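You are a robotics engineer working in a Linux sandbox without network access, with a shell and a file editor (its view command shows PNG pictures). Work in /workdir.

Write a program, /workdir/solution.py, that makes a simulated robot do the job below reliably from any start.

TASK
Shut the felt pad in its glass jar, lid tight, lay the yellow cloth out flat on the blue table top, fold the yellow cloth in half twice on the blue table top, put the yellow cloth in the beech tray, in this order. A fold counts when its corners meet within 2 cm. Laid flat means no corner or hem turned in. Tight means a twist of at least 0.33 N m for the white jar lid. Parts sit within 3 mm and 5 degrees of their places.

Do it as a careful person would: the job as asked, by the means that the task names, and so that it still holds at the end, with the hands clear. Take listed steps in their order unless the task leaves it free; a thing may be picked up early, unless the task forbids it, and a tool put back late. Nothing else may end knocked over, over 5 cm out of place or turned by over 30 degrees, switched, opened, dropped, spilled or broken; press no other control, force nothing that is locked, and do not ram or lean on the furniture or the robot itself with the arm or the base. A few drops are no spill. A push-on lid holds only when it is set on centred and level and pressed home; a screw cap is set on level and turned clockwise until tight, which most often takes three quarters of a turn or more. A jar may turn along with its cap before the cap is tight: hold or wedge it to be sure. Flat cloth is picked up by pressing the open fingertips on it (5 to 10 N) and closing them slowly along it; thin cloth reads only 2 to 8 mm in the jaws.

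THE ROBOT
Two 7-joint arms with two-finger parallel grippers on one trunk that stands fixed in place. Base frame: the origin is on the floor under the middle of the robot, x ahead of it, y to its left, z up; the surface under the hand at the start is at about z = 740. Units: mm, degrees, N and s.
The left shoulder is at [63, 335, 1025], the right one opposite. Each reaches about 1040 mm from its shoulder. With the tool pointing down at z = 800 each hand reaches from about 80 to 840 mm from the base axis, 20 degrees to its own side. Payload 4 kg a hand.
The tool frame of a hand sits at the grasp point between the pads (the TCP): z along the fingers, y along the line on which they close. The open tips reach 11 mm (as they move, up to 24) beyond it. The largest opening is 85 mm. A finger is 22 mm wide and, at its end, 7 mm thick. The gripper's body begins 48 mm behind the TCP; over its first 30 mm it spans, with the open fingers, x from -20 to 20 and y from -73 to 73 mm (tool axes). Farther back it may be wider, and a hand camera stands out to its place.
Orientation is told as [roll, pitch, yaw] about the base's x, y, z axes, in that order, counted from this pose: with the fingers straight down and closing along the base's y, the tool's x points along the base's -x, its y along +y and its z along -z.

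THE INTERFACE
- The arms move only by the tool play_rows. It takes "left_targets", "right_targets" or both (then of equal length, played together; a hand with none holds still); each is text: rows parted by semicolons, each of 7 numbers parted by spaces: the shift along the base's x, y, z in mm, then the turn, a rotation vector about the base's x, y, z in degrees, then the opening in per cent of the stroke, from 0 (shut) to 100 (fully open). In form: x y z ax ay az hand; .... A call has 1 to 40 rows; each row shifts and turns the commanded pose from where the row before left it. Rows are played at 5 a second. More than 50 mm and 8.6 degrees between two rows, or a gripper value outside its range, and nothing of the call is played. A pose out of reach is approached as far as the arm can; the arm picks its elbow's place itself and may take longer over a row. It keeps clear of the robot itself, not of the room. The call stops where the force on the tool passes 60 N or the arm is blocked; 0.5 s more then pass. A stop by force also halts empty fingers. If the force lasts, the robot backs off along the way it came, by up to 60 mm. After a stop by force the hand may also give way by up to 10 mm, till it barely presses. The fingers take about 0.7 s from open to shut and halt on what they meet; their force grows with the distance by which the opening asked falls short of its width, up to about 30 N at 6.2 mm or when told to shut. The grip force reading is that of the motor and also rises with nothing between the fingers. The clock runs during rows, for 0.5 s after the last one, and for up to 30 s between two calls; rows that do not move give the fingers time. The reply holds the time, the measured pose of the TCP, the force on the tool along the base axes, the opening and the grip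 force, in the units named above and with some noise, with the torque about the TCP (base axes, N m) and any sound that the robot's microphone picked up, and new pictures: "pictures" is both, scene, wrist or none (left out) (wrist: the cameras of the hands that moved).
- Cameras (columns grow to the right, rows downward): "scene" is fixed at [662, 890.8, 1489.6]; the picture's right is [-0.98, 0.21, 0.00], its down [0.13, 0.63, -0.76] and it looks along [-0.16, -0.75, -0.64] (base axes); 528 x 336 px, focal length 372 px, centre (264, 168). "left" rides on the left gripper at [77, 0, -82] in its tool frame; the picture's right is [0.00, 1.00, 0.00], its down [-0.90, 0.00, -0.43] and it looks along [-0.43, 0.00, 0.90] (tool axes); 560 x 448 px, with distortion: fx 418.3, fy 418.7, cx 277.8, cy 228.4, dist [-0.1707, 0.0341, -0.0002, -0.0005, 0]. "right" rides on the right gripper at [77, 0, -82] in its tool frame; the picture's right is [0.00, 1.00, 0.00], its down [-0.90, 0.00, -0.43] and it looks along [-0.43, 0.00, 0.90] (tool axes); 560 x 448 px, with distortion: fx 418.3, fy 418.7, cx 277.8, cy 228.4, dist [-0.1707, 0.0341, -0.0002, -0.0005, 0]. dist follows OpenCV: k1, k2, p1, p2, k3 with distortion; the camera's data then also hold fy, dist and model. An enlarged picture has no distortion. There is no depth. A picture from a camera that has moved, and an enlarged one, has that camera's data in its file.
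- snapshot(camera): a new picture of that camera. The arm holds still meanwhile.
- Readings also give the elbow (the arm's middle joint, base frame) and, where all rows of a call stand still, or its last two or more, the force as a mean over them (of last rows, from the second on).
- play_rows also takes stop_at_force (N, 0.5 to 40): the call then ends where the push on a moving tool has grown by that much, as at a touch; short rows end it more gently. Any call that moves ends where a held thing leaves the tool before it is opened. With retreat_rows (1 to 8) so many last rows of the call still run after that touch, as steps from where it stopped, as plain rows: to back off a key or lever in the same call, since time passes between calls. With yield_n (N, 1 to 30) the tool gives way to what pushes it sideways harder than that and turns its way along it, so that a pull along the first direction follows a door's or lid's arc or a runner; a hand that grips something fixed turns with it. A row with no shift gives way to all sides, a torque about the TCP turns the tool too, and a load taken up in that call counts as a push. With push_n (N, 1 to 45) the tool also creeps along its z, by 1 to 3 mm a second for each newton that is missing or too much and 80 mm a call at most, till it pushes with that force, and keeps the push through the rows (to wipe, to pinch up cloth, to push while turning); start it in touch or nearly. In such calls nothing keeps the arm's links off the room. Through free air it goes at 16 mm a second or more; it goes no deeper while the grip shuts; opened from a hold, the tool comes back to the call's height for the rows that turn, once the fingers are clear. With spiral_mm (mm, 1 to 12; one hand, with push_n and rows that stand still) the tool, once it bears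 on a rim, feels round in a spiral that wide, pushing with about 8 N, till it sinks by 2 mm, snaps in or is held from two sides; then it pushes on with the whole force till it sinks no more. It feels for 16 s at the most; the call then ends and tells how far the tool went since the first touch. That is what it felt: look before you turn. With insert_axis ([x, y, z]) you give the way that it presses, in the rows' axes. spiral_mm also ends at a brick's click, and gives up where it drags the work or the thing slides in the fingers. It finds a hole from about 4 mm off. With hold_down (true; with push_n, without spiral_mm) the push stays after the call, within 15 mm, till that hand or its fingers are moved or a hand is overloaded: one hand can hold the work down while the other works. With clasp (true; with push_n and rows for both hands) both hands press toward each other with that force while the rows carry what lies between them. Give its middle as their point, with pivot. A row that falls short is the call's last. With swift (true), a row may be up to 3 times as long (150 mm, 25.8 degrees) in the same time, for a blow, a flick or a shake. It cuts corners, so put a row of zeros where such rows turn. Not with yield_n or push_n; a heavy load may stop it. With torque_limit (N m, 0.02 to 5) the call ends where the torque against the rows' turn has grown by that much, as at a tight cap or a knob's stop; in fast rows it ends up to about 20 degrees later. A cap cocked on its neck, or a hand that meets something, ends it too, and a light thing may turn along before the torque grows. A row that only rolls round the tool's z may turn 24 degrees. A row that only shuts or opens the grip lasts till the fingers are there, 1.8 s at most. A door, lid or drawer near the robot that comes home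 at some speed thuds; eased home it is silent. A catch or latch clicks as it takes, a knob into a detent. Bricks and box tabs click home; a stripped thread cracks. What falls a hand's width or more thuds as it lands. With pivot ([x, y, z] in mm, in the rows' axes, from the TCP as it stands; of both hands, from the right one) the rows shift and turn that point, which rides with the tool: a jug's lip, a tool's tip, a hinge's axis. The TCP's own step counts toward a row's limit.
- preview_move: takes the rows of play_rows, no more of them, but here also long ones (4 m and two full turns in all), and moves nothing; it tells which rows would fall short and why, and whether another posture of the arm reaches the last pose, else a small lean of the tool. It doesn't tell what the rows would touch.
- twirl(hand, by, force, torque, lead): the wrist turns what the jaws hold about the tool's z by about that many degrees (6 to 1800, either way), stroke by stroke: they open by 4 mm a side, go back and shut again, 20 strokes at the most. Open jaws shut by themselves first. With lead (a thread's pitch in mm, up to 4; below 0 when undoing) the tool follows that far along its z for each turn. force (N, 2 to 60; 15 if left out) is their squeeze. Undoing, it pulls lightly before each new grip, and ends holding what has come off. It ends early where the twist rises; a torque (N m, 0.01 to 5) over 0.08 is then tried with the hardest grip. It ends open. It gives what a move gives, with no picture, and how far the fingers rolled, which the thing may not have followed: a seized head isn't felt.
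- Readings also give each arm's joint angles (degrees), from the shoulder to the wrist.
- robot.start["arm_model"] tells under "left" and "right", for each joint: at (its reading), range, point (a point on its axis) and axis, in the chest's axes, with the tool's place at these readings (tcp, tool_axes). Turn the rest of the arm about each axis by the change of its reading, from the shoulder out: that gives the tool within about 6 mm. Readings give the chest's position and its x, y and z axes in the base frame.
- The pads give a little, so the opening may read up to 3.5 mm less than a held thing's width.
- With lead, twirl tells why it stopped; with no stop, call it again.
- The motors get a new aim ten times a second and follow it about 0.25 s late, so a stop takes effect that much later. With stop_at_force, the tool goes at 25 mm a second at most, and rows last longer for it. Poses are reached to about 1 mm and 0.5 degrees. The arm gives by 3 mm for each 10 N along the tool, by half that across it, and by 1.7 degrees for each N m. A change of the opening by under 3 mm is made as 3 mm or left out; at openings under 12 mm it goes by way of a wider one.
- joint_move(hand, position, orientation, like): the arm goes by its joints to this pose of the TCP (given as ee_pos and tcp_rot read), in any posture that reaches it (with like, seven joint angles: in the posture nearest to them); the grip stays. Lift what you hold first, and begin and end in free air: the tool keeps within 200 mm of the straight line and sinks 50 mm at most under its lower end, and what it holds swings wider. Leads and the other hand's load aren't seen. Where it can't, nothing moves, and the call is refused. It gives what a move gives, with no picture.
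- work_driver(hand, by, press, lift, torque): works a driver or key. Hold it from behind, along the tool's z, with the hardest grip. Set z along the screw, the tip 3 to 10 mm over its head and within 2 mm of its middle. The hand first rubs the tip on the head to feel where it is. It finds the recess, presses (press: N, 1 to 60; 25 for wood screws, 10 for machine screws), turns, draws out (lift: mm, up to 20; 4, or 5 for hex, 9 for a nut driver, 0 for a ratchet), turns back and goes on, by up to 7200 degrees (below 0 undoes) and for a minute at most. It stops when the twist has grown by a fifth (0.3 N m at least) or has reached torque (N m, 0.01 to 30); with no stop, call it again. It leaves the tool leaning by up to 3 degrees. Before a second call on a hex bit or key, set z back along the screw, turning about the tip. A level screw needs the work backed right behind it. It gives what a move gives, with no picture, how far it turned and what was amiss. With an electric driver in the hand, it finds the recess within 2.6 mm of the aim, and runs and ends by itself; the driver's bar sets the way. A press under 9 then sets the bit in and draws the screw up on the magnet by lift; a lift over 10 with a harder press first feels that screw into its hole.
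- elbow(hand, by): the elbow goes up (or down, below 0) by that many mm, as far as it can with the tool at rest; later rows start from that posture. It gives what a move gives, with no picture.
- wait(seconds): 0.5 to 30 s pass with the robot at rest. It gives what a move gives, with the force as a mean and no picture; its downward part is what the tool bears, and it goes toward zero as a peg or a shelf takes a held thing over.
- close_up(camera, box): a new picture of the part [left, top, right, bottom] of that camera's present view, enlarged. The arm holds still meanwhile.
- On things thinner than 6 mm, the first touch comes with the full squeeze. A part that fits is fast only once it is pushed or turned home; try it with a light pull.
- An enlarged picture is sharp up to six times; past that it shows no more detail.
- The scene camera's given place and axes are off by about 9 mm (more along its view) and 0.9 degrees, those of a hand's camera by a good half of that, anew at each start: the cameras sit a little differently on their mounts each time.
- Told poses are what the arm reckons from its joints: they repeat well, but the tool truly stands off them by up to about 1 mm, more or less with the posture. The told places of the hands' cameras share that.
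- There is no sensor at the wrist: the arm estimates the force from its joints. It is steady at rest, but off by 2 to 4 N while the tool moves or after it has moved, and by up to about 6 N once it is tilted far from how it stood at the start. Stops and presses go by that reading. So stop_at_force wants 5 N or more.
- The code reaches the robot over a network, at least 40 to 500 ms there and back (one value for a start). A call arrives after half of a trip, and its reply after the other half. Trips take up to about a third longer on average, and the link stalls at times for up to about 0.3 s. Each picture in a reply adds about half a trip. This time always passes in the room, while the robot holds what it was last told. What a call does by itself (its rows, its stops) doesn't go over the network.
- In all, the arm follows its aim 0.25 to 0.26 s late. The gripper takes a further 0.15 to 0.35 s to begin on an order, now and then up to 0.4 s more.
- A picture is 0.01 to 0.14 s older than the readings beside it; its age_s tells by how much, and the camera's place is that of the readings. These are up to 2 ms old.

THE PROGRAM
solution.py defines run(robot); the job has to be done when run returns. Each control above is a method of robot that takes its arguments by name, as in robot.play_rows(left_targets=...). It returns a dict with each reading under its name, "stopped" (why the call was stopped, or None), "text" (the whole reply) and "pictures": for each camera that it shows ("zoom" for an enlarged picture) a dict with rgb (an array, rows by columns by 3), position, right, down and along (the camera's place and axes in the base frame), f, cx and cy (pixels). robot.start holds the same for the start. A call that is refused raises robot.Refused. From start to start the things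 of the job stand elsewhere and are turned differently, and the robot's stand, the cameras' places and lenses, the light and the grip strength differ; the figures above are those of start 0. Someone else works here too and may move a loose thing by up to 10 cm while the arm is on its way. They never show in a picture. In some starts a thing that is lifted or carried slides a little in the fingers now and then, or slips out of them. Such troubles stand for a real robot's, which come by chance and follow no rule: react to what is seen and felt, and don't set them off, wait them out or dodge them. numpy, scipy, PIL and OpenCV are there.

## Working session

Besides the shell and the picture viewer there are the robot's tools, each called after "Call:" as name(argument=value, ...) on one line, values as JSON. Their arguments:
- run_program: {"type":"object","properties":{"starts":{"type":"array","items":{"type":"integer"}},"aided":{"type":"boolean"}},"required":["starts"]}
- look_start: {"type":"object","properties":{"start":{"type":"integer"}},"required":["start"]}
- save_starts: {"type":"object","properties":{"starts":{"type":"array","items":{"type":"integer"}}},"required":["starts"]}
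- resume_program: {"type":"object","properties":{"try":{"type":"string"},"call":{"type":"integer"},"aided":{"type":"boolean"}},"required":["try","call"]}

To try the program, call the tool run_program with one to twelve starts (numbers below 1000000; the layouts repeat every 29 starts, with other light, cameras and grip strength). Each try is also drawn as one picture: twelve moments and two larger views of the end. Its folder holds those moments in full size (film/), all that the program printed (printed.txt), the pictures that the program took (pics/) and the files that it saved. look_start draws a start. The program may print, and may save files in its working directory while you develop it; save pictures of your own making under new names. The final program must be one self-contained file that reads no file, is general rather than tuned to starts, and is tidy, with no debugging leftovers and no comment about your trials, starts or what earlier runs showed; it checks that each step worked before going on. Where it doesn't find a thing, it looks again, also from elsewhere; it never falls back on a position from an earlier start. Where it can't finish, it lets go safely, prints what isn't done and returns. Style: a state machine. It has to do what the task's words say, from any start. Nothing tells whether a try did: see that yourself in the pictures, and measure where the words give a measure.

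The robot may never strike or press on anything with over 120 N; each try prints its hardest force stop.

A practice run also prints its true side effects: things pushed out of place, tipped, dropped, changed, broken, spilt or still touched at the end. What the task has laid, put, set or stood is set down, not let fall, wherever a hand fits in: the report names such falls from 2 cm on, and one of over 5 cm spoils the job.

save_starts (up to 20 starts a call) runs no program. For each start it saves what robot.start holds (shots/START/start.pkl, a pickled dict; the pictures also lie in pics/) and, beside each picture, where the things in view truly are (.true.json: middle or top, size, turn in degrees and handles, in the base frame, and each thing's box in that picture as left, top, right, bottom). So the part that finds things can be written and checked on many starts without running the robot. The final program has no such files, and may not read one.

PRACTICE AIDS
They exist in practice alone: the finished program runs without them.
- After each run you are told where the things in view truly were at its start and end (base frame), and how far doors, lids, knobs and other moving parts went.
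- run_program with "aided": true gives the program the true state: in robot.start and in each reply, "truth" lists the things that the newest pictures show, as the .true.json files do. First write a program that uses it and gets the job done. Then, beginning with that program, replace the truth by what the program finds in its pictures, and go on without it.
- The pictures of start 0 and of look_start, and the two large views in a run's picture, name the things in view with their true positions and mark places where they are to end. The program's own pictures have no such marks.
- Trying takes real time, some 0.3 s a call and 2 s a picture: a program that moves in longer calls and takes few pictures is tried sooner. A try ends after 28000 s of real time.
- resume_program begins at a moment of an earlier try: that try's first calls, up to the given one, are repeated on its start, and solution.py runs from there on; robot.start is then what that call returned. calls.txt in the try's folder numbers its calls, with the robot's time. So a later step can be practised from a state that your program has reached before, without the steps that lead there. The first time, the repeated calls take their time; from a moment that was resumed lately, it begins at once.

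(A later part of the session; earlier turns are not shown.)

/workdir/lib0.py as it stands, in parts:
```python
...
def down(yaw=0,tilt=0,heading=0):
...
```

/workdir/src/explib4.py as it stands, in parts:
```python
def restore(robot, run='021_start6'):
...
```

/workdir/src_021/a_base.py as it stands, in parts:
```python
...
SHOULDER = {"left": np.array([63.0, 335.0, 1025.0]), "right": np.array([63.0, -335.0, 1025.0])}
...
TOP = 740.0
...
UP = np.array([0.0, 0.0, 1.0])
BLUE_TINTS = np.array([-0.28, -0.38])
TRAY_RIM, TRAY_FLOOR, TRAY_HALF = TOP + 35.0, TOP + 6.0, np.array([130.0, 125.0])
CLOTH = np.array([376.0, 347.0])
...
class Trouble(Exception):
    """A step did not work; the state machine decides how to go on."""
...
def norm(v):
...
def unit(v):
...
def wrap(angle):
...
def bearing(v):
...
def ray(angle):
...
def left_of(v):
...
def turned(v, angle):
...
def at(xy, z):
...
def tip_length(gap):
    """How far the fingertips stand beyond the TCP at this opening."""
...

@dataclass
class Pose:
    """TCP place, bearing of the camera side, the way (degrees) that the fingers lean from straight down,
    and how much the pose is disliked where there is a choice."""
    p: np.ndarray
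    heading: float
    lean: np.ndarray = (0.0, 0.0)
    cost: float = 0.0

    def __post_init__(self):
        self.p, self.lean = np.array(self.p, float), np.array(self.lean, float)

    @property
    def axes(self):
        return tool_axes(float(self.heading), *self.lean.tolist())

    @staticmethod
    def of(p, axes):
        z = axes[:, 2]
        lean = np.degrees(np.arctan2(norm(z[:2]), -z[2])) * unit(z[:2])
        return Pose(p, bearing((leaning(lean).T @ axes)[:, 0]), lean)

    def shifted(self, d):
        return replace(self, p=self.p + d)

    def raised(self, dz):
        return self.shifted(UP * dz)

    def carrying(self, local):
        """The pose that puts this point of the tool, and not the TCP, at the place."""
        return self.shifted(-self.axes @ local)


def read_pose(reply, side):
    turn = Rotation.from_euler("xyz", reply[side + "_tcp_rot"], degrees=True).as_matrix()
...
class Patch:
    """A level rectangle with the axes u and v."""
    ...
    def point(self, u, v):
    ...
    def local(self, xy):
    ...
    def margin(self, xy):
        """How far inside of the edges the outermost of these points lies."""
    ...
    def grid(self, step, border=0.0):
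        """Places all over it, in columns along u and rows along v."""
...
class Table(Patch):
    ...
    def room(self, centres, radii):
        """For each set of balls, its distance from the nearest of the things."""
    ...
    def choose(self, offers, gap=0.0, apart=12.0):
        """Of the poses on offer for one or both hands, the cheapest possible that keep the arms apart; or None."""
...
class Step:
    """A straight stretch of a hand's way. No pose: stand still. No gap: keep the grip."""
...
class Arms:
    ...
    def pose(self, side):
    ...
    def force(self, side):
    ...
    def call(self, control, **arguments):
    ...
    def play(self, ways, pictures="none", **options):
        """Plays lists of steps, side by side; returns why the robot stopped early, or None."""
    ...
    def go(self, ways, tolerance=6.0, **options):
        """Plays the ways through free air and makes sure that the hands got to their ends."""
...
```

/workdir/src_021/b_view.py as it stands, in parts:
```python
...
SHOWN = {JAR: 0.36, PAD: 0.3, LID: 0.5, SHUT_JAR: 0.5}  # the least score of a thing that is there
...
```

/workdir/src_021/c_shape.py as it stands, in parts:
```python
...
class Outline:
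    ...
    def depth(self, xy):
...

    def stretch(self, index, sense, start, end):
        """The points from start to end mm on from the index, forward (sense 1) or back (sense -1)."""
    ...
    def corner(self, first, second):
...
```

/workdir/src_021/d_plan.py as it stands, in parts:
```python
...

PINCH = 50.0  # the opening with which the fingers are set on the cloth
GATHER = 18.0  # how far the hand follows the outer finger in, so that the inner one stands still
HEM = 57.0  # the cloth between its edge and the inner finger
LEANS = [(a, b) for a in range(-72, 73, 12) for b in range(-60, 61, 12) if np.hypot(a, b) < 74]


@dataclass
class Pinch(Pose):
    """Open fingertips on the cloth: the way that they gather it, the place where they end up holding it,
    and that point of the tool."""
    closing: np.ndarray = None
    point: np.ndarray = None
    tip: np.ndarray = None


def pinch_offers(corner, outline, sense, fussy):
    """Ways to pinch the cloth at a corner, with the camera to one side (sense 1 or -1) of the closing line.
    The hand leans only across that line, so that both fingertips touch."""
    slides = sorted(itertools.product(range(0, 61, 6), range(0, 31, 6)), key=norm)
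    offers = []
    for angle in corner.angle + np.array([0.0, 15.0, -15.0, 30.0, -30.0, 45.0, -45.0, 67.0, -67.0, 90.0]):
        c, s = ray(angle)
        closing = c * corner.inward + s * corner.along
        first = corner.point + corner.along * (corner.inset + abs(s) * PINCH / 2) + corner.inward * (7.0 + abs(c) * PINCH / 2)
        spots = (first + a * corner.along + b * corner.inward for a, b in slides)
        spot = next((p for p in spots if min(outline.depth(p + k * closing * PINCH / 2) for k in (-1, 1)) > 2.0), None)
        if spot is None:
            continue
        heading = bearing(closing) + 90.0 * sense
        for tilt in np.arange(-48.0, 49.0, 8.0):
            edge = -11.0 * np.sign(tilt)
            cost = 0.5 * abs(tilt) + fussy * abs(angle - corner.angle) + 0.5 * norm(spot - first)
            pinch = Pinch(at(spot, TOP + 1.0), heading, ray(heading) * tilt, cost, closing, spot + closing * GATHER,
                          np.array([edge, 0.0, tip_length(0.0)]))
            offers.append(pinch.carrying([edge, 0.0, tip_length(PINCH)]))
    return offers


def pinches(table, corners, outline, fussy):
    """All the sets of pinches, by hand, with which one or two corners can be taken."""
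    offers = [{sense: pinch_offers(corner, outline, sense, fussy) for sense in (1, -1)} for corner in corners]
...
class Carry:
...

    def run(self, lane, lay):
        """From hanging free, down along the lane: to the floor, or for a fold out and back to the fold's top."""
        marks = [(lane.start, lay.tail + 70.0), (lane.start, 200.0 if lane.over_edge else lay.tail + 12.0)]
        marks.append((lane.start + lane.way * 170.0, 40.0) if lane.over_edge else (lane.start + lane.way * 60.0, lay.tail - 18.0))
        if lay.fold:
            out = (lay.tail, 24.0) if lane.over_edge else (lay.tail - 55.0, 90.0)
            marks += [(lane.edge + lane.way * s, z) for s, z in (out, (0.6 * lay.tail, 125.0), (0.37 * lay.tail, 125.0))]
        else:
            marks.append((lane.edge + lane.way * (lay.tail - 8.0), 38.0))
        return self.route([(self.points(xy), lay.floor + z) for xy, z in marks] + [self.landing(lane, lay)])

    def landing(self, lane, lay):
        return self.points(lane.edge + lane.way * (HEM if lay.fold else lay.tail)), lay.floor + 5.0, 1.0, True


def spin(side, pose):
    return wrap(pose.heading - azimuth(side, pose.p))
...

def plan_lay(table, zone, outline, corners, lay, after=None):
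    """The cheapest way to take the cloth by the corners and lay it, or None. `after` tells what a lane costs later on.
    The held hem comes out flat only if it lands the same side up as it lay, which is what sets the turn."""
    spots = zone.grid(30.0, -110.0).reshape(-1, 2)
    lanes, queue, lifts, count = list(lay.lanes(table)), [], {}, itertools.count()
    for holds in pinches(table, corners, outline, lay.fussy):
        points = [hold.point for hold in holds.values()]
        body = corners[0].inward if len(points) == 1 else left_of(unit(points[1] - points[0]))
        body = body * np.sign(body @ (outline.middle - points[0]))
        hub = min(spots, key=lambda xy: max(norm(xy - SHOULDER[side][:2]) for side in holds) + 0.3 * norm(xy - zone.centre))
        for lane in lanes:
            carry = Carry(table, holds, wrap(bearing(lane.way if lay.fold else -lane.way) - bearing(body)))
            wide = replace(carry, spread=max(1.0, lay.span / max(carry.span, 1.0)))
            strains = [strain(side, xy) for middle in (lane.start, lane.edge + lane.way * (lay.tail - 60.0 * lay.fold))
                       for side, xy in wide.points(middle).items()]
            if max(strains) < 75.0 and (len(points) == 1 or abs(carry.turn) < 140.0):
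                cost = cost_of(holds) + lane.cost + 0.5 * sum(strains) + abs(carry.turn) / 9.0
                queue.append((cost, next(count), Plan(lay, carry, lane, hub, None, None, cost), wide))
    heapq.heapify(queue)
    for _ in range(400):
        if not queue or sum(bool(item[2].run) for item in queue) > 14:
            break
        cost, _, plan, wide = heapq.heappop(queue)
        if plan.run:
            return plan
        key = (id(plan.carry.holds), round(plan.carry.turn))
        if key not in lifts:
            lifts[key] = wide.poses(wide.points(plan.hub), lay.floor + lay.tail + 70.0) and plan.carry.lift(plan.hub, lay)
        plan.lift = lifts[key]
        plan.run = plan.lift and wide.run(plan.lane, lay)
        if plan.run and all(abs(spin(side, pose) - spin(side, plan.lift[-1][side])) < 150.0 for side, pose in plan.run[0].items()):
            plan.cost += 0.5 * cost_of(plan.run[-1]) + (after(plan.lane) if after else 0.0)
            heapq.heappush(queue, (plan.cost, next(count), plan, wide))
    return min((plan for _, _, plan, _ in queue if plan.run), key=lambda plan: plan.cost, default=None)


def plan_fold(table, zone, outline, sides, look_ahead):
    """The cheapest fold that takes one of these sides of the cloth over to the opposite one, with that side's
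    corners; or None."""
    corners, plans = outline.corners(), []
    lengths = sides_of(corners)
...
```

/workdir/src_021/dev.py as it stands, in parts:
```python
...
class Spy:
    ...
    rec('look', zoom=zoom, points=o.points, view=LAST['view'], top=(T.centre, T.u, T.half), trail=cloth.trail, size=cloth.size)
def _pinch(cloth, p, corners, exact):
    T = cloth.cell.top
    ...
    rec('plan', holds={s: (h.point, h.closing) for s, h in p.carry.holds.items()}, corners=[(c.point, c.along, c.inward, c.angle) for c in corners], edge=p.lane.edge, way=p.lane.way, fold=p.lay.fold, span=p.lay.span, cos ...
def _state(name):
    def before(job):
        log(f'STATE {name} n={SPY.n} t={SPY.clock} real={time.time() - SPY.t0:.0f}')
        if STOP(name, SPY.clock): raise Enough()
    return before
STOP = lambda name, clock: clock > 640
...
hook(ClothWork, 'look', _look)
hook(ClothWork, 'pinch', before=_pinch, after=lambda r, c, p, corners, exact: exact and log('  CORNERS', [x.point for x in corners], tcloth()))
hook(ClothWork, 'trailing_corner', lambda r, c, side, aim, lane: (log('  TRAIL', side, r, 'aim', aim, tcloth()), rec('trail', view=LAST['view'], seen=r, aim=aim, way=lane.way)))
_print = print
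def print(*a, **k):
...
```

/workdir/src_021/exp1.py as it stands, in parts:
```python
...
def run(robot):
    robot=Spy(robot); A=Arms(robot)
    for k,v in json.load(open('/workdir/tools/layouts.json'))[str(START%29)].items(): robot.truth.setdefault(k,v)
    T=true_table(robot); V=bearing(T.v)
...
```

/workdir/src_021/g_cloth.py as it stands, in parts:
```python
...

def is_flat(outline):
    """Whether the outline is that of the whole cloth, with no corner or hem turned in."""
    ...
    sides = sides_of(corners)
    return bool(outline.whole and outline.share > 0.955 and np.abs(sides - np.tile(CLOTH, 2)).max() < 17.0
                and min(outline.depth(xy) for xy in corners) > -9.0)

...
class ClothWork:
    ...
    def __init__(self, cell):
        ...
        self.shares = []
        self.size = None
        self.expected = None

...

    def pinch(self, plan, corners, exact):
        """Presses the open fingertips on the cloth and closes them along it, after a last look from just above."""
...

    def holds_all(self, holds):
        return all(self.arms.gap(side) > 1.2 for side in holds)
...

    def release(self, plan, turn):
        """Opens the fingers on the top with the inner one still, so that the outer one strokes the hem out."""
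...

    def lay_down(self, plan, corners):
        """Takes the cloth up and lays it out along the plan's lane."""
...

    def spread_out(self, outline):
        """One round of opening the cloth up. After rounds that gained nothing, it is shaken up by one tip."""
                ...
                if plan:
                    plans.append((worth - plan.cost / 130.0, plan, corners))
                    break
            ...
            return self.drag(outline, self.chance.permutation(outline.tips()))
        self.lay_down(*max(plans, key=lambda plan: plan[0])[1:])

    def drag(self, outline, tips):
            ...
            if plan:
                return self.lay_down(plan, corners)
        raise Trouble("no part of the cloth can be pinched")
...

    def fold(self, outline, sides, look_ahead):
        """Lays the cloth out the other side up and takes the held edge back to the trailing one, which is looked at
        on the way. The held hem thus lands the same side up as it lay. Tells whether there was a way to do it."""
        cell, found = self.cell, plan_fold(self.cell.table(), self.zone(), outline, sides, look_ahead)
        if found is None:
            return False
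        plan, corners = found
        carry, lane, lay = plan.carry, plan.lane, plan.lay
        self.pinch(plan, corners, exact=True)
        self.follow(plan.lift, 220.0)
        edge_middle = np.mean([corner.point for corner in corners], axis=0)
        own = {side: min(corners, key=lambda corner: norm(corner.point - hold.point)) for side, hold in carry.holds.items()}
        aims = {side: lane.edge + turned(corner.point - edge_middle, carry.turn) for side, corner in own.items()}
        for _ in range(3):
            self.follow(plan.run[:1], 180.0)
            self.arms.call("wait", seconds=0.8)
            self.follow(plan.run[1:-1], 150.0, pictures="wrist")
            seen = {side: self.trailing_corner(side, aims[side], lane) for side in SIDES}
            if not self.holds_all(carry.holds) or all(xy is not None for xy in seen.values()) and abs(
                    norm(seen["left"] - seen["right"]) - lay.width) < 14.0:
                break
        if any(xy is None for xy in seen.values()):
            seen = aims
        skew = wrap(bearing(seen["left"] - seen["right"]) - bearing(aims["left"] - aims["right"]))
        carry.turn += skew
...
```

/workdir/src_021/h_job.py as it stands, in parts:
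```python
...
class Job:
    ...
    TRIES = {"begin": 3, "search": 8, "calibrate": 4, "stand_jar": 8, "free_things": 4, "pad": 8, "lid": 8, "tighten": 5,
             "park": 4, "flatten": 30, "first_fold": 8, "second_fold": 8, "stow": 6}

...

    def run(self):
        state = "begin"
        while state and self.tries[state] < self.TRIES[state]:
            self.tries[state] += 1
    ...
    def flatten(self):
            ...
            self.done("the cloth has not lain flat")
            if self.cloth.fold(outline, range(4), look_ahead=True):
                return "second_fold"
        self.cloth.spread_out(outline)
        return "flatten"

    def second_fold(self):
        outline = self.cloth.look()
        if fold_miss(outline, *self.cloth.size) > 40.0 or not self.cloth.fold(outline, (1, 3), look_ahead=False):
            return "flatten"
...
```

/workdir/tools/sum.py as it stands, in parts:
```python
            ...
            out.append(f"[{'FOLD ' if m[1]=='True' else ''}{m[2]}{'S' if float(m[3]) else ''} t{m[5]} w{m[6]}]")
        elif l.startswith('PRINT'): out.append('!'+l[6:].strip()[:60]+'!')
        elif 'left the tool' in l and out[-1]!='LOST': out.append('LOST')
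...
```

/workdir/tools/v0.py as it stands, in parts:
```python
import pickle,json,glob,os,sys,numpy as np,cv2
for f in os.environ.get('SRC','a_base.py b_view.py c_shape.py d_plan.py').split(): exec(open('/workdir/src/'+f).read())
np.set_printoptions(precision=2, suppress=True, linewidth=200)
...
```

View /workdir/out/m.png

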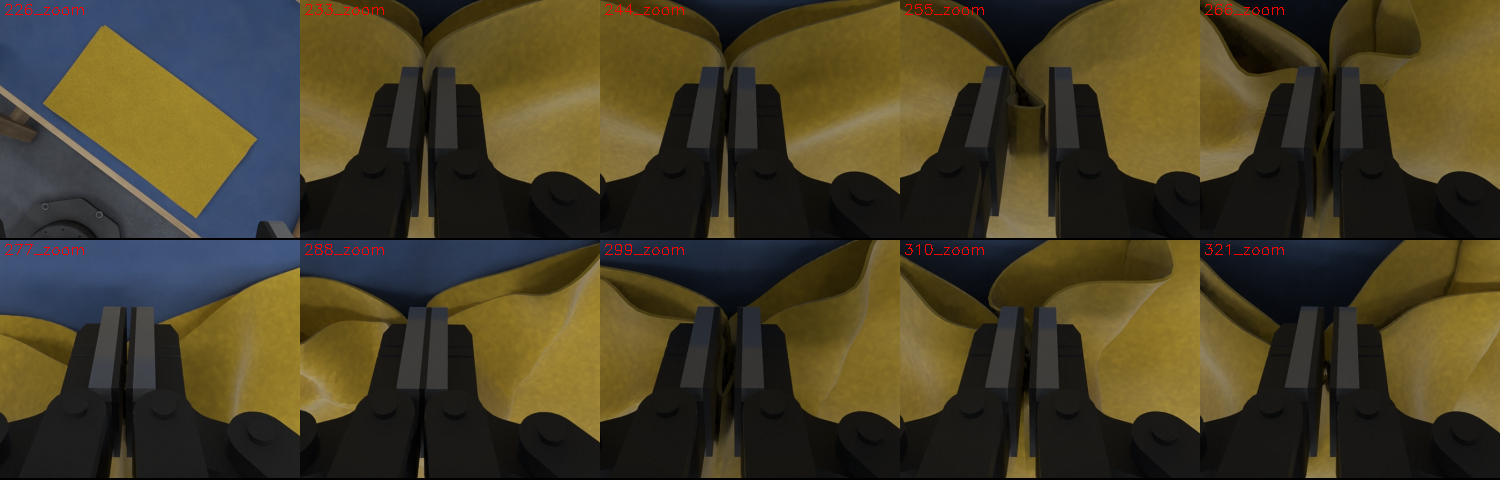

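```bash
cd /workdir && cat > /tmp/e.py <<'EOF'
import sys; sys.path.insert(0,'/workdir/tools')
from ed import *
between('c_shape.py','@dataclass\nclass Corner','@dataclass\nclass Outline','''@dataclass
class Corner:
    """A place on the cloth's outline to take it by: the way along the line to be held, the way into the cloth,
    and the best angle between the latter and the line on which the fingers close. The fingers stand `inset` along
    that line, the outer one `outer` into the cloth. An `exact` pinch can't be turned or shifted to fit."""
    point: np.ndarray
    along: np.ndarray
    inward: np.ndarray
    angle: float = 0.0
    inset: float = 9.0
    outer: float = 7.0
    exact: bool = False


''')
between('d_plan.py','PINCH = 50.0','def pinches','''PINCH = 50.0  # the opening with which the fingers are set on the cloth
GATHER = 18.0  # how far the hand follows the outer finger in, so that the inner one stands still
HEM = 57.0  # the cloth between its edge and the inner finger
LEANS = [(a, b) for a in range(-72, 73, 12) for b in range(-60, 61, 12) if np.hypot(a, b) < 74]


@dataclass
class Pinch(Pose):
    """Open fingertips on the cloth: the way that they gather it, how far the hand follows, the place where they
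    end up holding it, and that point of the tool."""
    closing: np.ndarray = None
    gather: float = 0.0
    point: np.ndarray = None
    tip: np.ndarray = None


def pinch_offers(corner, outline, sense, fussy):
    """Ways to pinch the cloth at a corner, with the camera to one side (sense 1 or -1) of the closing line.
    The hand leans only across that line, so that both fingertips touch."""
    slides = sorted(itertools.product(range(0, 61, 6), range(0, 31, 6)), key=norm)
    gather = GATHER * (corner.outer > -PINCH / 2)
    offers = []
    for angle in corner.angle + np.array([0.0] if corner.exact else [0.0, 15.0, -15.0, 30.0, -30.0, 45.0, -45.0, 67.0, -67.0, 90.0]):
        c, s = ray(angle)
        closing = c * corner.inward + s * corner.along
        first = corner.point + corner.along * (corner.inset + abs(s) * PINCH / 2) + corner.inward * (corner.outer + abs(c) * PINCH / 2)
        spots = (first + a * corner.along + b * corner.inward for a, b in slides)
        spot = next((p for p in spots if corner.exact or min(outline.depth(p + k * closing * PINCH / 2) for k in (-1, 1)) > 2.0), None)
        if spot is None:
            continue
        heading = bearing(closing) + 90.0 * sense
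        for tilt in np.arange(-48.0, 49.0, 8.0):
            edge = -11.0 * np.sign(tilt)
            cost = 0.5 * abs(tilt) + fussy * abs(angle - corner.angle) + 0.5 * norm(spot - first)
            pinch = Pinch(at(spot, TOP + 1.0), heading, ray(heading) * tilt, cost, closing, gather, spot + closing * gather,
                          np.array([edge, 0.0, tip_length(0.0)]))
            offers.append(pinch.carrying([edge, 0.0, tip_length(PINCH)]))
    return offers


''')
between('d_plan.py','@dataclass\nclass Lay','@dataclass\nclass Carry','''@dataclass
class Lay:
    """What is to be done with the cloth: it is `length` long, `head` of it in the fingers or ahead of them, and `width`
    wide, and is to lie on the `floor` within `area`; the hands may first pull it taut, `span` apart at the most."""
    area: Patch
    length: float
    width: float
    head: float = HEM
    span: float = 0.0
    floor: float = TOP
    fussy: float = 1.0

    @property
    def tail(self):
        return self.length - self.head

    def lanes(self, table):
        area = self.area
        for angle in np.arange(0.0, 360.0, 22.5):
            way = turned(area.u, angle)
            over_edge = bool(self.floor == TOP and way @ table.v > 0.99)
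            for drag in (0.0,) if over_edge else (90.0, 50.0, 20.0):
                length = self.length + drag
                slack = area.half - (np.abs(ray(angle)) * length + np.abs(ray(angle + 90.0)) * self.width) / 2
                if slack.min() < 0.0:
                    continue
                for u, v in itertools.product(*(np.linspace(-s, s, 1 + 2 * int(np.ceil(s / 70))) for s in slack)):
                    edge = area.point(u, v) - way * (length / 2 - drag)
                    back = table.local(edge)[1] + table.half[1] + 22.0 if over_edge else drag
                    cost = (0.0 if over_edge else 50.0 - 0.3 * drag) + 8.0 * (np.abs([u, v]) >= slack).sum()
                    yield Lane(edge - way * back, edge, way, over_edge, cost + 0.01 * np.hypot(u, v))


''')
between('d_plan.py','    def run(self, lane, lay):','def spin(','''    def run(self, lane, lay):
        """From hanging free, down along the lane to the floor. The cloth's end brushes the floor first, or its edge."""
        if lane.over_edge:
            hang = min(200.0, lay.tail - 50.0)
            marks = [(lane.start, hang), (lane.start + lane.way * 0.85 * hang, 40.0)]
        else:
            marks = [(lane.start, lay.tail + 12.0), (lane.start + lane.way * 60.0, lay.tail - 18.0)]
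        marks = [(lane.start, lay.tail + 70.0), *marks, (lane.edge + lane.way * (lay.tail - 20.0), 34.0)]
        landing = (self.points(lane.edge + lane.way * lay.tail), lay.floor + 5.0, 1.0, True)
        return self.route([(self.points(xy), lay.floor + z) for xy, z in marks] + [landing])


''')
between('d_plan.py','def plan_lay',None,'''def plan_lay(table, zone, outline, corners, lay, after=None):
    """The cheapest way to take the cloth by the corners and lay it, or None. `after` tells what a lane costs later on.
    A held hem comes out flat only if it lands the same side up as it lay, which is what sets the turn."""
    spots = zone.grid(30.0, -110.0).reshape(-1, 2)
    lanes, queue, lifts, count = list(lay.lanes(table)), [], {}, itertools.count()
    for holds in pinches(table, corners, outline, lay.fussy):
        points = [hold.point for hold in holds.values()]
        body = corners[0].inward if len(points) == 1 else left_of(unit(points[1] - points[0]))
        bodies = [body * np.sign(body @ (outline.middle - points[0]))] if next(iter(holds.values())).gather else [body, -body]
        hub = min(spots, key=lambda xy: max(norm(xy - SHOULDER[side][:2]) for side in holds) + 0.3 * norm(xy - zone.centre))
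        for lane, body in itertools.product(lanes, bodies):
            carry = Carry(table, holds, wrap(bearing(-lane.way) - bearing(body)))
            wide = replace(carry, spread=max(1.0, lay.span / max(carry.span, 1.0)))
            strains = [strain(side, xy) for middle in (lane.start, lane.edge + lane.way * lay.tail)
                       for side, xy in wide.points(middle).items()]
            if max(strains) < 75.0 and (len(points) == 1 or abs(carry.turn) < 140.0):
                cost = cost_of(holds) + lane.cost + 0.5 * sum(strains) + abs(carry.turn) / 9.0
                queue.append((cost, next(count), Plan(lay, carry, lane, hub, None, None, cost), wide))
    heapq.heapify(queue)
    for _ in range(400):
        if not queue or sum(bool(item[2].run) for item in queue) > 14:
            break
        cost, _, plan, wide = heapq.heappop(queue)
        if plan.run:
            return plan
        key = (id(plan.carry.holds), round(plan.carry.turn))
        if key not in lifts:
            lifts[key] = wide.poses(wide.points(plan.hub), lay.floor + lay.tail + 70.0) and plan.carry.lift(plan.hub, lay)
        plan.lift = lifts[key]
        plan.run = plan.lift and wide.run(plan.lane, lay)
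        if plan.run and all(abs(spin(side, pose) - spin(side, plan.lift[-1][side])) < 150.0 for side, pose in plan.run[0].items()):
            plan.cost += 0.5 * cost_of(plan.run[-1]) + (after(plan.lane) if after else 0.0)
            heapq.heappush(queue, (plan.cost, next(count), plan, wide))
    return min((plan for _, _, plan, _ in queue if plan.run), key=lambda plan: plan.cost, default=None)


def middle_line(corners, k):
    """The two ends of the line that halves the k-th side of a rectangle and the opposite one, to be pinched astride."""
    ends = [(corners[i] + corners[(i + 1) % 4]) / 2 for i in (k, (k + 2) % 4)]
    along = unit(ends[1] - ends[0])
    return [Corner(end, along * sense, left_of(along), inset=11.0, outer=-PINCH / 2, exact=True) for end, sense in zip(ends, (1, -1))]


def plan_fold(table, zone, outline, sides, look_ahead):
    """The cheapest fold that halves one of these sides of the cloth, or None."""
    corners, plans = outline.corners(), []
    lengths = sides_of(corners)
    for k in sides:
        length, width = lengths[[k, k - 2]].mean() / 2, lengths[[k - 1, k - 3]].mean()
        costs = {}

        def next_pinch(lane):
            key = tuple(np.round(np.concatenate([lane.edge / 30.0, lane.way * 10.0])))
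            if key not in costs:
                strip = Patch(lane.edge + lane.way * length / 2, left_of(lane.way), np.array([width, length]) / 2).corners
                costs[key] = min(map(cost_of, pinches(table, middle_line(strip, 0), Outline(strip), 3.0)), default=500.0)
            return costs[key]

        lay = Lay(zone, length, width, head=PINCH / 2)
        plans.append(plan_lay(table, zone, outline, middle_line(corners, k), lay, next_pinch if look_ahead else None))
    return min(filter(None, plans), key=lambda plan: plan.cost, default=None)
''')
between('g_cloth.py','    def pinch(self','    def holds_all','''    def press(self, holds):
        """Sets the open fingertips on the cloth and presses them down."""
        arms = self.arms
        self.cell.travel({side: hold.raised(70.0) for side, hold in holds.items()}, PINCH)
        arms.go({side: [Step(hold.raised(12.0), speed=150.0)] for side, hold in holds.items()}, tolerance=12.0)
        free = {side: arms.force(side)[2] for side in holds}
        for rows in (9, 4, 4):
            arms.play({side: [Step(rows=rows)] for side in holds}, push_n=8.0, insert_axis=DOWN)
            if all(arms.force(side)[2] > min(6.5, free[side] + 5.5) for side in holds):
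                break

    def pinch(self, plan):
        """Presses the open fingertips on the cloth and closes them along it."""
        arms, holds = self.arms, plan.carry.holds
        self.press(holds)
        grown = tip_length(14.0) - tip_length(PINCH)
        arms.play({side: [Step(arms.pose(side).shifted(at(hold.closing * hold.gather, 0.0) - grown * hold.axes[:, 2]), 14.0, rows=6, ramp=True),
                          Step(gap=0.0, rows=2)] for side, hold in holds.items()}, push_n=8.0, insert_axis=DOWN)
        if not self.holds_all(holds):
            self.release({side: -hold.closing for side, hold in holds.items()})
            raise Trouble("the fingers caught no cloth")

''')
between('g_cloth.py','    def release(self','    def stretch(self','''    def release(self, outward):
        """Opens the fingers on the top with the inner one still, so that the outer one strokes the hem out."""
        arms = self.arms
        arms.play({side: [Step(rows=4)] for side in outward}, push_n=4.0, insert_axis=DOWN)
        shrunk = tip_length(0.0) - tip_length(PINCH)
        arms.play({side: [Step(arms.pose(side).shifted(at(way * PINCH / 2, 0.0) + shrunk * arms.pose(side).axes[:, 2]),
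                               PINCH, rows=6, ramp=True), Step(rows=2)] for side, way in outward.items()},
                  push_n=4.0, insert_axis=DOWN)
        arms.play({side: [Step(arms.pose(side).raised(90.0), speed=150.0)] for side in outward})

''')
between('g_cloth.py','    def lay_down(self','    def spread_out','''    def lay_down(self, plan):
        """Takes the cloth up and lays it out along the plan's lane."""
        carry, lane = plan.carry, plan.lane
        self.pinch(plan)
        self.follow(plan.lift, 220.0)
        run = self.stretch(plan) if plan.lay.span > carry.span > 0.0 else plan.run
        self.follow(run[:1], 180.0)
        self.arms.call("wait", seconds=0.8)
        self.follow(run[1:-1], 160.0)
        self.follow(run[-1:], 60.0)
        self.release({side: -turned(hold.closing, carry.turn) if hold.gather else lane.way for side, hold in carry.holds.items()})
        self.trail, self.expected = lane.way, lane.edge + lane.way * plan.lay.length / 2

    def pull(self, outline):
        """Presses on the corners that trailed in the last lay and draws the cloth along the top, which unrolls
        a hem that is turned under at the other end. Tells whether there were such corners, and room."""
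        cell, arms, table = self.cell, self.arms, self.cell.table()
        corners = outline.corners()
        ends = max((side_corners(corners, k) for k in range(4)), key=lambda ends: ends[0].inward @ self.trail)
        self.trail = None
        if min(outline.depth(end.point) for end in ends) < -6.0 or np.abs(CLOTH - norm(ends[0].point - ends[1].point)).min() > 14.0:
            return False
        for distance, holds in itertools.product((100.0, 85.0, 70.0, 55.0), sorted(pinches(table, ends, outline, 0.2), key=cost_of)):
            shift = -ends[0].inward * distance
            goals = table.choose({side: [hold.shifted(at(shift, 0.0))] for side, hold in holds.items()}, PINCH)
            points = np.array([end.point + shift for end in ends])
            if goals and cell.top.margin(points) > -6.0 and abs(self.zone().local(points)[:, 0]).max() < self.zone().half[0] + 10.0:
                self.press(holds)
                arms.play({side: [Step(arms.pose(side).shifted(at(shift, 0.0)), speed=50.0)] for side in holds},
                          push_n=7.0, insert_axis=DOWN)
                arms.play({side: [Step(arms.pose(side).raised(90.0), speed=150.0)] for side in holds})
                self.expected = outline.middle + shift
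                return True
        return False

''')
sub('g_cloth.py','plans.append((worth - plan.cost / 130.0, plan, corners))','plans.append((worth - plan.cost / 130.0, plan))')
sub('g_cloth.py','self.lay_down(*max(plans, key=lambda plan: plan[0])[1:])','self.lay_down(max(plans, key=lambda plan: plan[0])[1])')
sub('g_cloth.py','self.lay_down(plan, corners)','self.lay_down(plan)',2)
between('g_cloth.py','    def fold(self',None,'''    def fold(self, outline, sides, look_ahead):
        """Lifts the cloth by both ends of its middle line, so that the halves hang evenly, and lays it down so.
        Tells whether there was a way to do it."""
        plan = plan_fold(self.cell.table(), self.zone(), outline, sides, look_ahead)
        if plan is None:
            return False
        self.lay_down(plan)
        self.size, self.crease, self.trail = (plan.lay.width, plan.lay.length), plan.lane.way, None
        return True

    def stow(self, outline):
        """Takes the folded cloth by the middle of its last crease and lays it in the tray."""
        cell, corners = self.cell, outline.corners()
        lengths = sides_of(corners)
        k = min(range(4), key=lambda k: side_corners(corners, k)[0].inward @ self.crease)
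        ends = side_corners(corners, k)
        middle = replace(ends[0], point=(ends[0].point + ends[1].point) / 2, inset=0.0, outer=SCOOP, exact=True)
        inside = replace(cell.tray, half=np.full(2, TRAY_HALF.min() - 12.0))
        plan = plan_lay(cell.table(), self.zone(), outline, [middle],
                        Lay(inside, lengths[k - 1], lengths[k], head=PINCH + SCOOP, floor=TRAY_FLOOR))
        if plan is None:
            raise Trouble("the folded cloth can't be taken to the tray")
        self.lay_down(plan)
''')
sub('g_cloth.py','        self.size = None\n','        self.size = self.crease = None\n')
sub('g_cloth.py','def is_flat','SCOOP = -15.0\n\n\ndef is_flat')
sub('a_base.py','BLUE_TINTS =','DOWN = [0.0, 0.0, -1.0]\nBLUE_TINTS =')
sub('g_cloth.py','''outline.share > 0.955 and np.abs(sides - np.tile(CLOTH, 2)).max() < 17.0
                and min(outline.depth(xy) for xy in corners) > -9.0)''','''outline.share > 0.98 and np.abs(sides - np.tile(CLOTH, 2) - 3.0).max() < 11.0
                and min(outline.depth(xy) for xy in corners) > -6.0)''')
sub('h_job.py','''            if self.cloth.fold(outline, range(4), look_ahead=True):
                return "second_fold"
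        self.cloth.spread_out(outline)
''','''            if self.cloth.fold(outline, (0, 1), look_ahead=True):
                return "second_fold"
        elif outline.share > 0.8 and self.cloth.trail is not None and self.cloth.pull(outline):
            return "flatten"
        self.cloth.spread_out(outline)
''')
sub('h_job.py','(1, 3), look_ahead=False','(0,), look_ahead=False')
sub('h_job.py','"first_fold": 8, ','')
between('dev.py','def _pinch','def _state','''def _pinch(cloth, p):
    T = cloth.cell.top; fold = not next(iter(p.carry.holds.values())).gather
    log('  PLAN', f"fold {fold} span {p.carry.span:.0f}->{p.lay.span} cost {p.cost:.0f} turn {p.carry.turn:.0f} way {wrap(bearing(p.lane.way)-bearing(T.u)):.0f} edge {T.local(p.lane.edge).astype(int)}",
        ' '.join(f"{s[0]}{T.local(h.point).astype(int)} cl{wrap(bearing(h.closing)-bearing(T.u)):.0f} tilt{norm(h.lean):.0f}" for s, h in p.carry.holds.items()))
    rec('plan', holds={s: (h.point, h.closing) for s, h in p.carry.holds.items()}, edge=p.lane.edge, way=p.lane.way, fold=fold, span=p.lay.span, cost=p.cost, turn=p.carry.turn)
''')
between('dev.py',"hook(ClothWork, 'pinch'","_print = print","""hook(ClothWork, 'pinch', before=_pinch)
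hook(ClothWork, 'pull', lambda r, c, o: log('  PULL', r))
def _follow(r, c, route, speed, pictures='none'):
    if PEEK and (c.size or not c.arms.asked): SPY.snapshot(camera='scene'); log('     now', tcloth())
PEEK = False
hook(ClothWork, 'follow', _follow)
""")
sub('dev.py',"""        if STOP(name, SPY.clock): raise Enough()
""","""        pickle.dump(dict(state=name, cell={k: v for k, v in vars(job.cell).items() if k != 'arms'}, asked=job.cell.arms.asked, hand=job.jar and job.jar.hand,
                         cloth={k: v for k, v in vars(job.cloth).items() if k not in ('cell', 'arms')}, job={k: v for k, v in vars(job).items() if k not in ('cell', 'cloth', 'jar')}), Pick(f'state_{SPY.n + BASE}.pkl')) if False else save_state(job, name)
        if STOP(name, SPY.clock): raise Enough()
""")
between('dev.py',"        pickle.dump(dict(state=name","        if STOP(","        save_state(job, name)\n")
sub('dev.py',"def _state(name):","""BASE = 0
def plain(x):
    import dataclasses
    if isinstance(x, Disc): return ('Disc', x.name)
    if dataclasses.is_dataclass(x): return ('DC', type(x).__name__, {f.name: plain(getattr(x, f.name)) for f in dataclasses.fields(x)})
    if isinstance(x, dict): return {plain(k): plain(v) for k, v in x.items()}
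    return x
def fancy(x):
    if isinstance(x, tuple) and len(x) and isinstance(x[0], str) and x[0] == 'Disc': return {d.name: d for d in SHOWN}[x[1]]
    if isinstance(x, tuple) and len(x) and isinstance(x[0], str) and x[0] == 'DC': return globals()[x[1]](**fancy(x[2]))
    if isinstance(x, dict): return {fancy(k): fancy(v) for k, v in x.items()}
    return x
STATES = {}
def save_state(job, name):
    import copy
    own = lambda o, skip: {k: v for k, v in vars(o).items() if k not in skip}
    STATES[SPY.n + BASE] = copy.deepcopy(plain(dict(state=name, cell=own(job.cell, ('arms',)), asked=job.cell.arms.asked, hand=job.jar and job.jar.hand,
                         cloth=own(job.cloth, ('cell', 'arms')), job=own(job, ('cell', 'cloth', 'jar')))))
    pickle.dump(STATES, open('states.pkl', 'wb'))
def load_state(robot, run, n):
    global BASE
    BASE = n; S = fancy(pickle.load(open(f'/workdir/runs/{run}/states.pkl', 'rb'))[n]); job = Job(robot)
    vars(job.cell).update(S['cell']); vars(job.cloth).update(S['cloth']); vars(job).update(S['job']); job.cell.arms.asked = S['asked']
    job.tries = dict.fromkeys(Job.TRIES, 0)
    if S['hand']: job.jar = JarWork(job.cell); job.jar.hand = S['hand']
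    return job, S['state']
def _state(name):""")
sub('dev.py',"log(f'STATE {name} n={SPY.n}","log(f'STATE {name} n={SPY.n + BASE}")
sub('h_job.py','''    def run(self):
        state = "begin"
''','''    def run(self, state="begin"):
''')
EOF
python /tmp/e.py; cat > src/exp4.py <<'EOF'

PEEK = True; STOP = lambda name, clock: False
def main(robot):
    global BASE
    BASE = 166
    job = restore(robot); job.run('flatten')
EOF
sed -i "s/        elif l.startswith('PRINT')/        elif 'PULL' in l: out.append('PULL' if 'True' in l else 'nopull')\n&/" tools/sum.py
tools/b.sh dev.py explib4.py exp4.py
```

```text
1919 solution.py
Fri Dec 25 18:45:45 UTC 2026
```

Call:
resume_program(try="021_start6", call=166, aided=true)

```text
start 6: the program ran to its end; ended at 645 s after 55 calls; force stops 0; side effects: none; picture: runs/024_start6/film.png
truly, at the start (base frame, mm): glass jar middle [513.0, 202.0, 770.0], turned -173.0 degrees; felt pad middle [548.0, 94.0, 752.0], turned -114.0 degrees; white jar lid middle [616.0, 199.0, 747.0], turned -53.0 degrees; yellow cloth middle [709.0, -32.0, 762.0], its own corners [[690.0, -24.0, 741.0], [634.0, -136.0, 741.0], [815.0, -52.0, 742.0], [799.0, 54.0, 741.0]], 26% lying open; blue table top top [650.0, -140.0, 740.0], turned 90.0 degrees; cloth tray top [630.0, -443.0, 746.0], turned -77.0 degrees; beech tray middle [630.0, -443.0, 757.0], turned -77.0 degrees
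truly, at the end (base frame, mm): glass jar middle [446.0, 333.0, 770.0], turned 103.0 degrees; white jar lid middle [446.0, 333.0, 796.0], turned -59.0 degrees; yellow cloth middle [633.0, -438.0, 750.0], its own corners [[561.0, -536.0, 761.0], [598.0, -512.0, 747.0], [572.0, -542.0, 748.0], [563.0, -539.0, 761.0]], 26% lying open; blue table top top [650.0, -140.0, 740.0], turned 90.0 degrees; cloth tray top [644.0, -439.0, 746.0], turned -77.0 degrees; short maple divider middle [365.0, 542.0, 769.0], turned -90.0 degrees; short maple divider middle [365.0, 572.0, 769.0], turned -90.0 degrees; short maple divider middle [365.0, 602.0, 769.0], turned -90.0 degrees; short maple divider middle [365.0, 632.0, 769.0], turned -90.0 degrees; short maple divider middle [365.0, 662.0, 769.0], turned -90.0 degrees; slotted holder middle [365.0, 632.0, 750.0], turned -90.0 degrees; red wedge middle [519.0, 635.0, 752.0], turned -90.0 degrees; short maple divider middle [365.0, 692.0, 769.0], turned -90.0 degrees; short maple divider middle [365.0, 722.0, 769.0], turned -90.0 degrees
Not done: the pad is not in the jar; the lid is not tight
```

```bash
cd /workdir; grep -E "LOOK|PLAN|now|8r pinch|!|END|PRINT|Error|File" runs/024_start6/log.txt | sed 's/  */ /g' | cut -c1-200; C=4 W=380 python tools/show.py 024_start6
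```

```text
 LOOK share 1.005 whole True flat True sides [376. 351. 376. 355.] miss None TRUE open 1.0 top 749.0 q [[428, 173, 741], [431, -182, 741], [806, -178, 741], [804, 169, 741]] sides [355, 375, 347, 376]
 PLAN fold True span 331->0.0 cost 9 turn 0 way 90 edge [-125 -159] l[-294 -37] cl-90 tilt0 r[ 36 -37] cl-90 tilt0
[6] 542.3s 8r pinch<lay_down {'push_n': 8.0} |l [617.6 160.5 766.8] h-90 l[0 0] F[0.3 1.4 7.2] Mz-0.03 gap 2.4/40 |r [ 618.8 -170.2 765.8] h-90 l[0 0] F[-1.1 -0.6 7.9] Mz-0.1 gap 2.8/7
 LOOK share 0.511 whole True flat False sides [353. 191. 358. 186.] miss 7 TRUE open 0.52 top 749.0 q [[487, 170, 744], [496, -186, 742], [497, -189, 741], [492, 167, 742]] sides [356, 3, 356, 6] diag
 PLAN fold True span 167->0.0 cost 22 turn 90 way 90 edge [-125 -156] l[-126 13] cl0 tilt0 r[-125 -152] cl0 tilt16
[21] 585.9s 8r pinch<lay_down {'push_n': 8.0} |l [669. -6.7 767. ] h1 l[1 0] F[2.6 1.8 8. ] Mz-0.01 gap 4.8/10 |r [506.1 -6.6 768.3] h1 l[16 0] F[-0.2 1.2 7.6] Mz-0.21 gap 4.0/40
 now open 0.06 top 975.0 q [[527, -95, 797], [542, -96, 800], [539, -97, 794], [527, -97, 795]] sides [15, 6, 12, 2] diag 12,15
 now open 0.06 top 982.0 q [[385, -102, 804], [399, -102, 807], [396, -103, 801], [386, -103, 802]] sides [14, 6, 10, 2] diag 11,13
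 now open 0.23 top 792.0 q [[483, -107, 748], [498, -112, 741], [488, -107, 743], [485, -106, 746]] sides [17, 11, 4, 3] diag 7,15
 now open 0.25 top 769.0 q [[491, -110, 748], [507, -114, 741], [496, -110, 743], [493, -108, 746]] sides [17, 11, 4, 3] diag 7,16
 LOOK share 0.262 whole True flat False sides [189. 180. 192. 182.] miss 8 TRUE open 0.26 top 758.0 q [[495, -111, 748], [510, -115, 741], [500, -111, 743], [497, -109, 746]] sides [17, 10, 4, 3] diag
 PLAN fold False span 0->0.0 cost 50 turn 10 way 103 edge [321 -97] r[-119 -9] cl-88 tilt0
[40] 622.8s 8r pinch<lay_down {'push_n': 8.0} |r [647.2 -12.8 767.5] h-88 l[0 0] F[ 0.3 -1. 7.8] Mz-0.21 gap 4.4/40
 now open 0.07 top 972.0 q [[535, -228, 792], [575, -217, 791], [558, -223, 787], [538, -230, 791]] sides [41, 18, 21, 3] diag 24,39
 now open 0.07 top 978.0 q [[533, -538, 799], [579, -522, 798], [561, -526, 793], [534, -537, 797]] sides [48, 19, 29, 2] diag 31,47
 now open 0.24 top 797.0 q [[544, -535, 752], [588, -512, 747], [562, -542, 747], [548, -539, 752]] sides [49, 39, 15, 5] diag 19,48
 now open 0.25 top 770.0 q [[556, -537, 760], [592, -512, 747], [568, -543, 747], [559, -541, 760]] sides [45, 39, 15, 5] diag 18,45
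 LOOK share 0.268 whole True flat False sides [192. 184. 192. 185.] miss 14 TRUE open 0.26 top 767.0 q [[561, -536, 761], [598, -512, 747], [572, -542, 748], [563, -539, 761]] sides [46, 39, 16, 3] di
PRINT Not done: the pad is not in the jar; the lid is not tight
END 644.5 real 272
```

View /workdir/out/m.png

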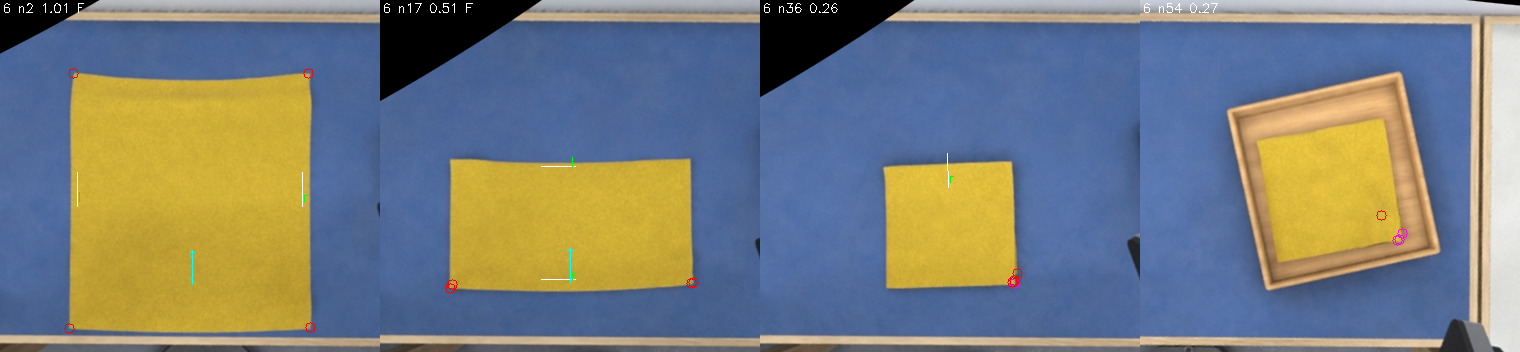

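```bash
cd /workdir && tools/l.sh 024_start6 "^\[49\]" 4 200; tools/l.sh 021_start8 "" 14 220; echo; grep -E "STATE|PRINT|SEARCH|PLAN" runs/021_start15/log.txt | cut -c1-250 | head -30; python - <<'EOF'
import json
L=json.load(open('/workdir/layouts.json' if False else '/workdir/tools/layouts.json'))
for s in ('8','15','10','16','24'):
    print(s,{k:(v.get('centre') or v.get('top'),v.get('yaw')) for k,v in L[s].items() if k in('blue table top','glass jar','felt pad','white jar lid','yellow cloth','beech tray')})
EOF
python tools/mont.py out/m.png 3 500 runs/021_start8/film/00*.png runs/021_start8/film/11*.png runs/021_start15/film/11*.png
```

```text
[49] Nones snapshot _follow<lay_down {'camera': 'scene'}
 now open 0.25 top 770.0 q [[556, -537, 760], [592, -512, 747], [568, -543, 747], [559, -541, 760]] sides [45, 39, 15, 5] diag 18,45
[50] 635.4s 4r release<lay_down {push: 4.0} |r [700.5 -422.3 773.8] h-77 l[0 0] F[-2.2 0.8 4. ] Mz-0.02 gap 4.0/40
[51] 637.6s 8r release<lay_down {push: 4.0} |r [725.1 -417.3 770.1] h-77 l[0 0] F[-3.7 0.4 4.3] Mz-0.23 gap 50.4/0
[52] 638.9s 3r release<lay_down |r [724.5 -416.5 858.3] h-77 l[0 0] F[-0.5 0. -0.6] Mz-0.09 gap 50.4/0
STATE begin n=0 t=0 real=0
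[1] 9.1s joint_move swing<begin |l [416.7 499.5 1059.6] h25 l[0 0] F[0.6 -1.5 0.7] Mz-0.06 gap 85.3/0
[2] 17.1s joint_move swing<begin |r [416.4 -499.9 1060.2] h-25 l[0 0] F[-1.2 2.3 0.1] Mz-0.05 gap 85.3/0
[3] Nones snapshot view<find_top {'camera': 'scene'}
STATE search n=3 t=17.1 real=18
PRINT search: a place can't be looked at
[4] 19.3s 5r let_go<make_safe |l [416.8 499.5 1059.6] h25 l[0 0] F[0.6 -0.7 0.3] Mz-0.06 gap 85.3/0 |r [416.5 -499.8 1060.1] h-25 l[0 0] F[-1.1 2.3 0.1] Mz-0.04 gap 85.3/0
STATE search n=4 t=19.3 real=20
PRINT search: a place can't be looked at
[5] 21.1s 5r let_go<make_safe |l [416.8 499.5 1059.6] h25 l[0 0] F[0.5 -0.6 0.4] Mz-0.06 gap 85.3/0 |r [416.5 -499.8 1060.1] h-25 l[0 0] F[-1. 2.3 0.1] Mz-0.05 gap 85.3/0
STATE search n=5 t=21.1 real=21
PRINT search: a place can't be looked at
[6] 22.9s 5r let_go<make_safe |l [416.8 499.5 1059.6] h25 l[0 0] F[0.6 -0.7 0.3] Mz-0.04 gap 85.3/0 |r [416.5 -499.8 1060.1] h-25 l[0 0] F[-1.1 2.4 0.1] Mz-0.04 gap 85.3/0
STATE search n=6 t=22.9 real=23
PRINT search: a place can't be looked at

STATE begin n=0 t=0 real=0
STATE search n=3 t=12.9 real=14
  SEARCH True top [590.3 467.6] -45.1 [498.7 231.3] tray (array([822.6, 309.5]), 34) None None {'jar': array([-2.5,  0.3]), 'pad': array([-2.1,  2.1]), 'lid': array([-2.8, -0.8])}
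STATE calibrate n=6 t=22.4 real=29
STATE stand_jar n=11 t=41.4 real=52
STATE free_things n=11 t=41.4 real=52
  PLAN fold False span 0->0.0 cost 15 turn 133 way 90 edge [ -3 -39] l[-34 -33] cl2 tilt0
STATE search n=25 t=77.1 real=172
  SEARCH True top [592.  465.4] -45.1 [499.7 230.9] tray (array([824., 307.]), 34) [827.0, 309.0, 757.0] -56.0 {'jar': array([-0.7, -1.2]), 'pad': array([-1.8,  0.1]), 'lid': array([-0.2, -1.8])}
STATE stand_jar n=28 t=85.5 real=185
STATE free_things n=28 t=85.5 real=185
  PLAN fold False span 0->0.0 cost 8 turn -69 way 90 edge [ -3 -40] l[-77 -81] cl24 tilt0
STATE search n=42 t=118.1 real=291
  SEARCH True top [592.6 465.2] -45.1 [500.  231.1] tray (array([824.3, 307.3]), 34) [827.0, 309.0, 757.0] -56.0 {'jar': array([-0.6, -1.3]), 'pad': array([-1.8, -0. ]), 'lid': array([-0.4, -1.9])}
STATE stand_jar n=45 t=126.7 real=300
STATE free_things n=45 t=126.7 real=300
  PLAN fold False span 0->0.0 cost 3 turn -31 way 90 edge [ -4 -39] l[-32 116] cl-14 tilt0
STATE search n=59 t=161.1 real=410
  SEARCH True top [592.5 465.3] -45.1 [499.6 231.3] tray (array([824.6, 307.1]), 34) [827.0, 309.0, 757.0] -56.0 {'jar': array([-0.9, -1.6]), 'pad': array([-1.5, -0.3]), 'lid': array([-0.4, -2.1])}
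STATE stand_jar n=62 t=169.6 real=425
STATE free_things n=62 t=169.6 real=425
  PLAN fold False span 0->0.0 cost 0 turn -4 way 90 edge [ -3 -40] l[-120    5] cl-41 tilt0
STATE search n=76 t=201.6 real=517
  SEARCH True top [592.2 465.4] -45.1 [499.9 231. ] tray (array([824.2, 307.1]), 34) [827.0, 309.0, 757.0] -56.0 {'jar': array([-0.8, -1.4]), 'pad': array([-1.6, -0. ]), 'lid': array([-0.4, -1.9])}
STATE stand_jar n=79 t=210.2 real=532
PRINT Not done: the pad is not in the jar; the lid is not tight; the cloth has not lain flat; the cloth is not folded twice; the cloth is not in the tray
8 {'blue table top': ([650.0, -40.0, 740.0], 90.0), 'beech tray': ([702.0, -265.0, 757.0], -65.0), 'glass jar': ([503.0, 168.0, 770.0], 101.0), 'felt pad': ([654.0, 223.0, 752.0], 84.0), 'white jar lid': ([718.0, 323.0, 747.0], -39.0), 'yellow cloth': ([637.0, -18.0, 764.0], None)}
15 {'blue table top': ([559, 502, 740], 135), 'glass jar': ([159.0, 629.0, 770.0], 78.0), 'felt pad': ([351.0, 616.0, 752.0], -75.0), 'white jar lid': ([333.0, 722.0, 747.0], -162.0), 'yellow cloth': ([565.0, 472.0, 767.0], None)}
10 {'blue table top': ([559.0, 502.0, 740.0], 135.0), 'glass jar': ([376.0, 822.0, 770.0], 17.0), 'felt pad': ([342.0, 448.0, 752.0], -150.0), 'white jar lid': ([282.0, 733.0, 747.0], -102.0), 'yellow cloth': ([511.0, 524.0, 763.0], None)}
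16 {'blue table top': ([594.0, 467.0, 740.0], 135.0), 'glass jar': ([309.0, 563.0, 770.0], 163.0), 'felt pad': ([183.0, 637.0, 752.0], 20.0), 'white jar lid': ([256.0, 692.0, 747.0], -5.0), 'yellow cloth': ([614.0, 486.0, 763.0], None)}
24 {'blue table top': ([629, 431, 740], 135), 'glass jar': ([384.0, 474.0, 770.0], -122.0), 'felt pad': ([416.0, 554.0, 752.0], -98.0), 'white jar lid': ([304.0, 693.0, 747.0], 102.0), 'yellow cloth': ([653.0, 476.0, 762.0], None)}
```

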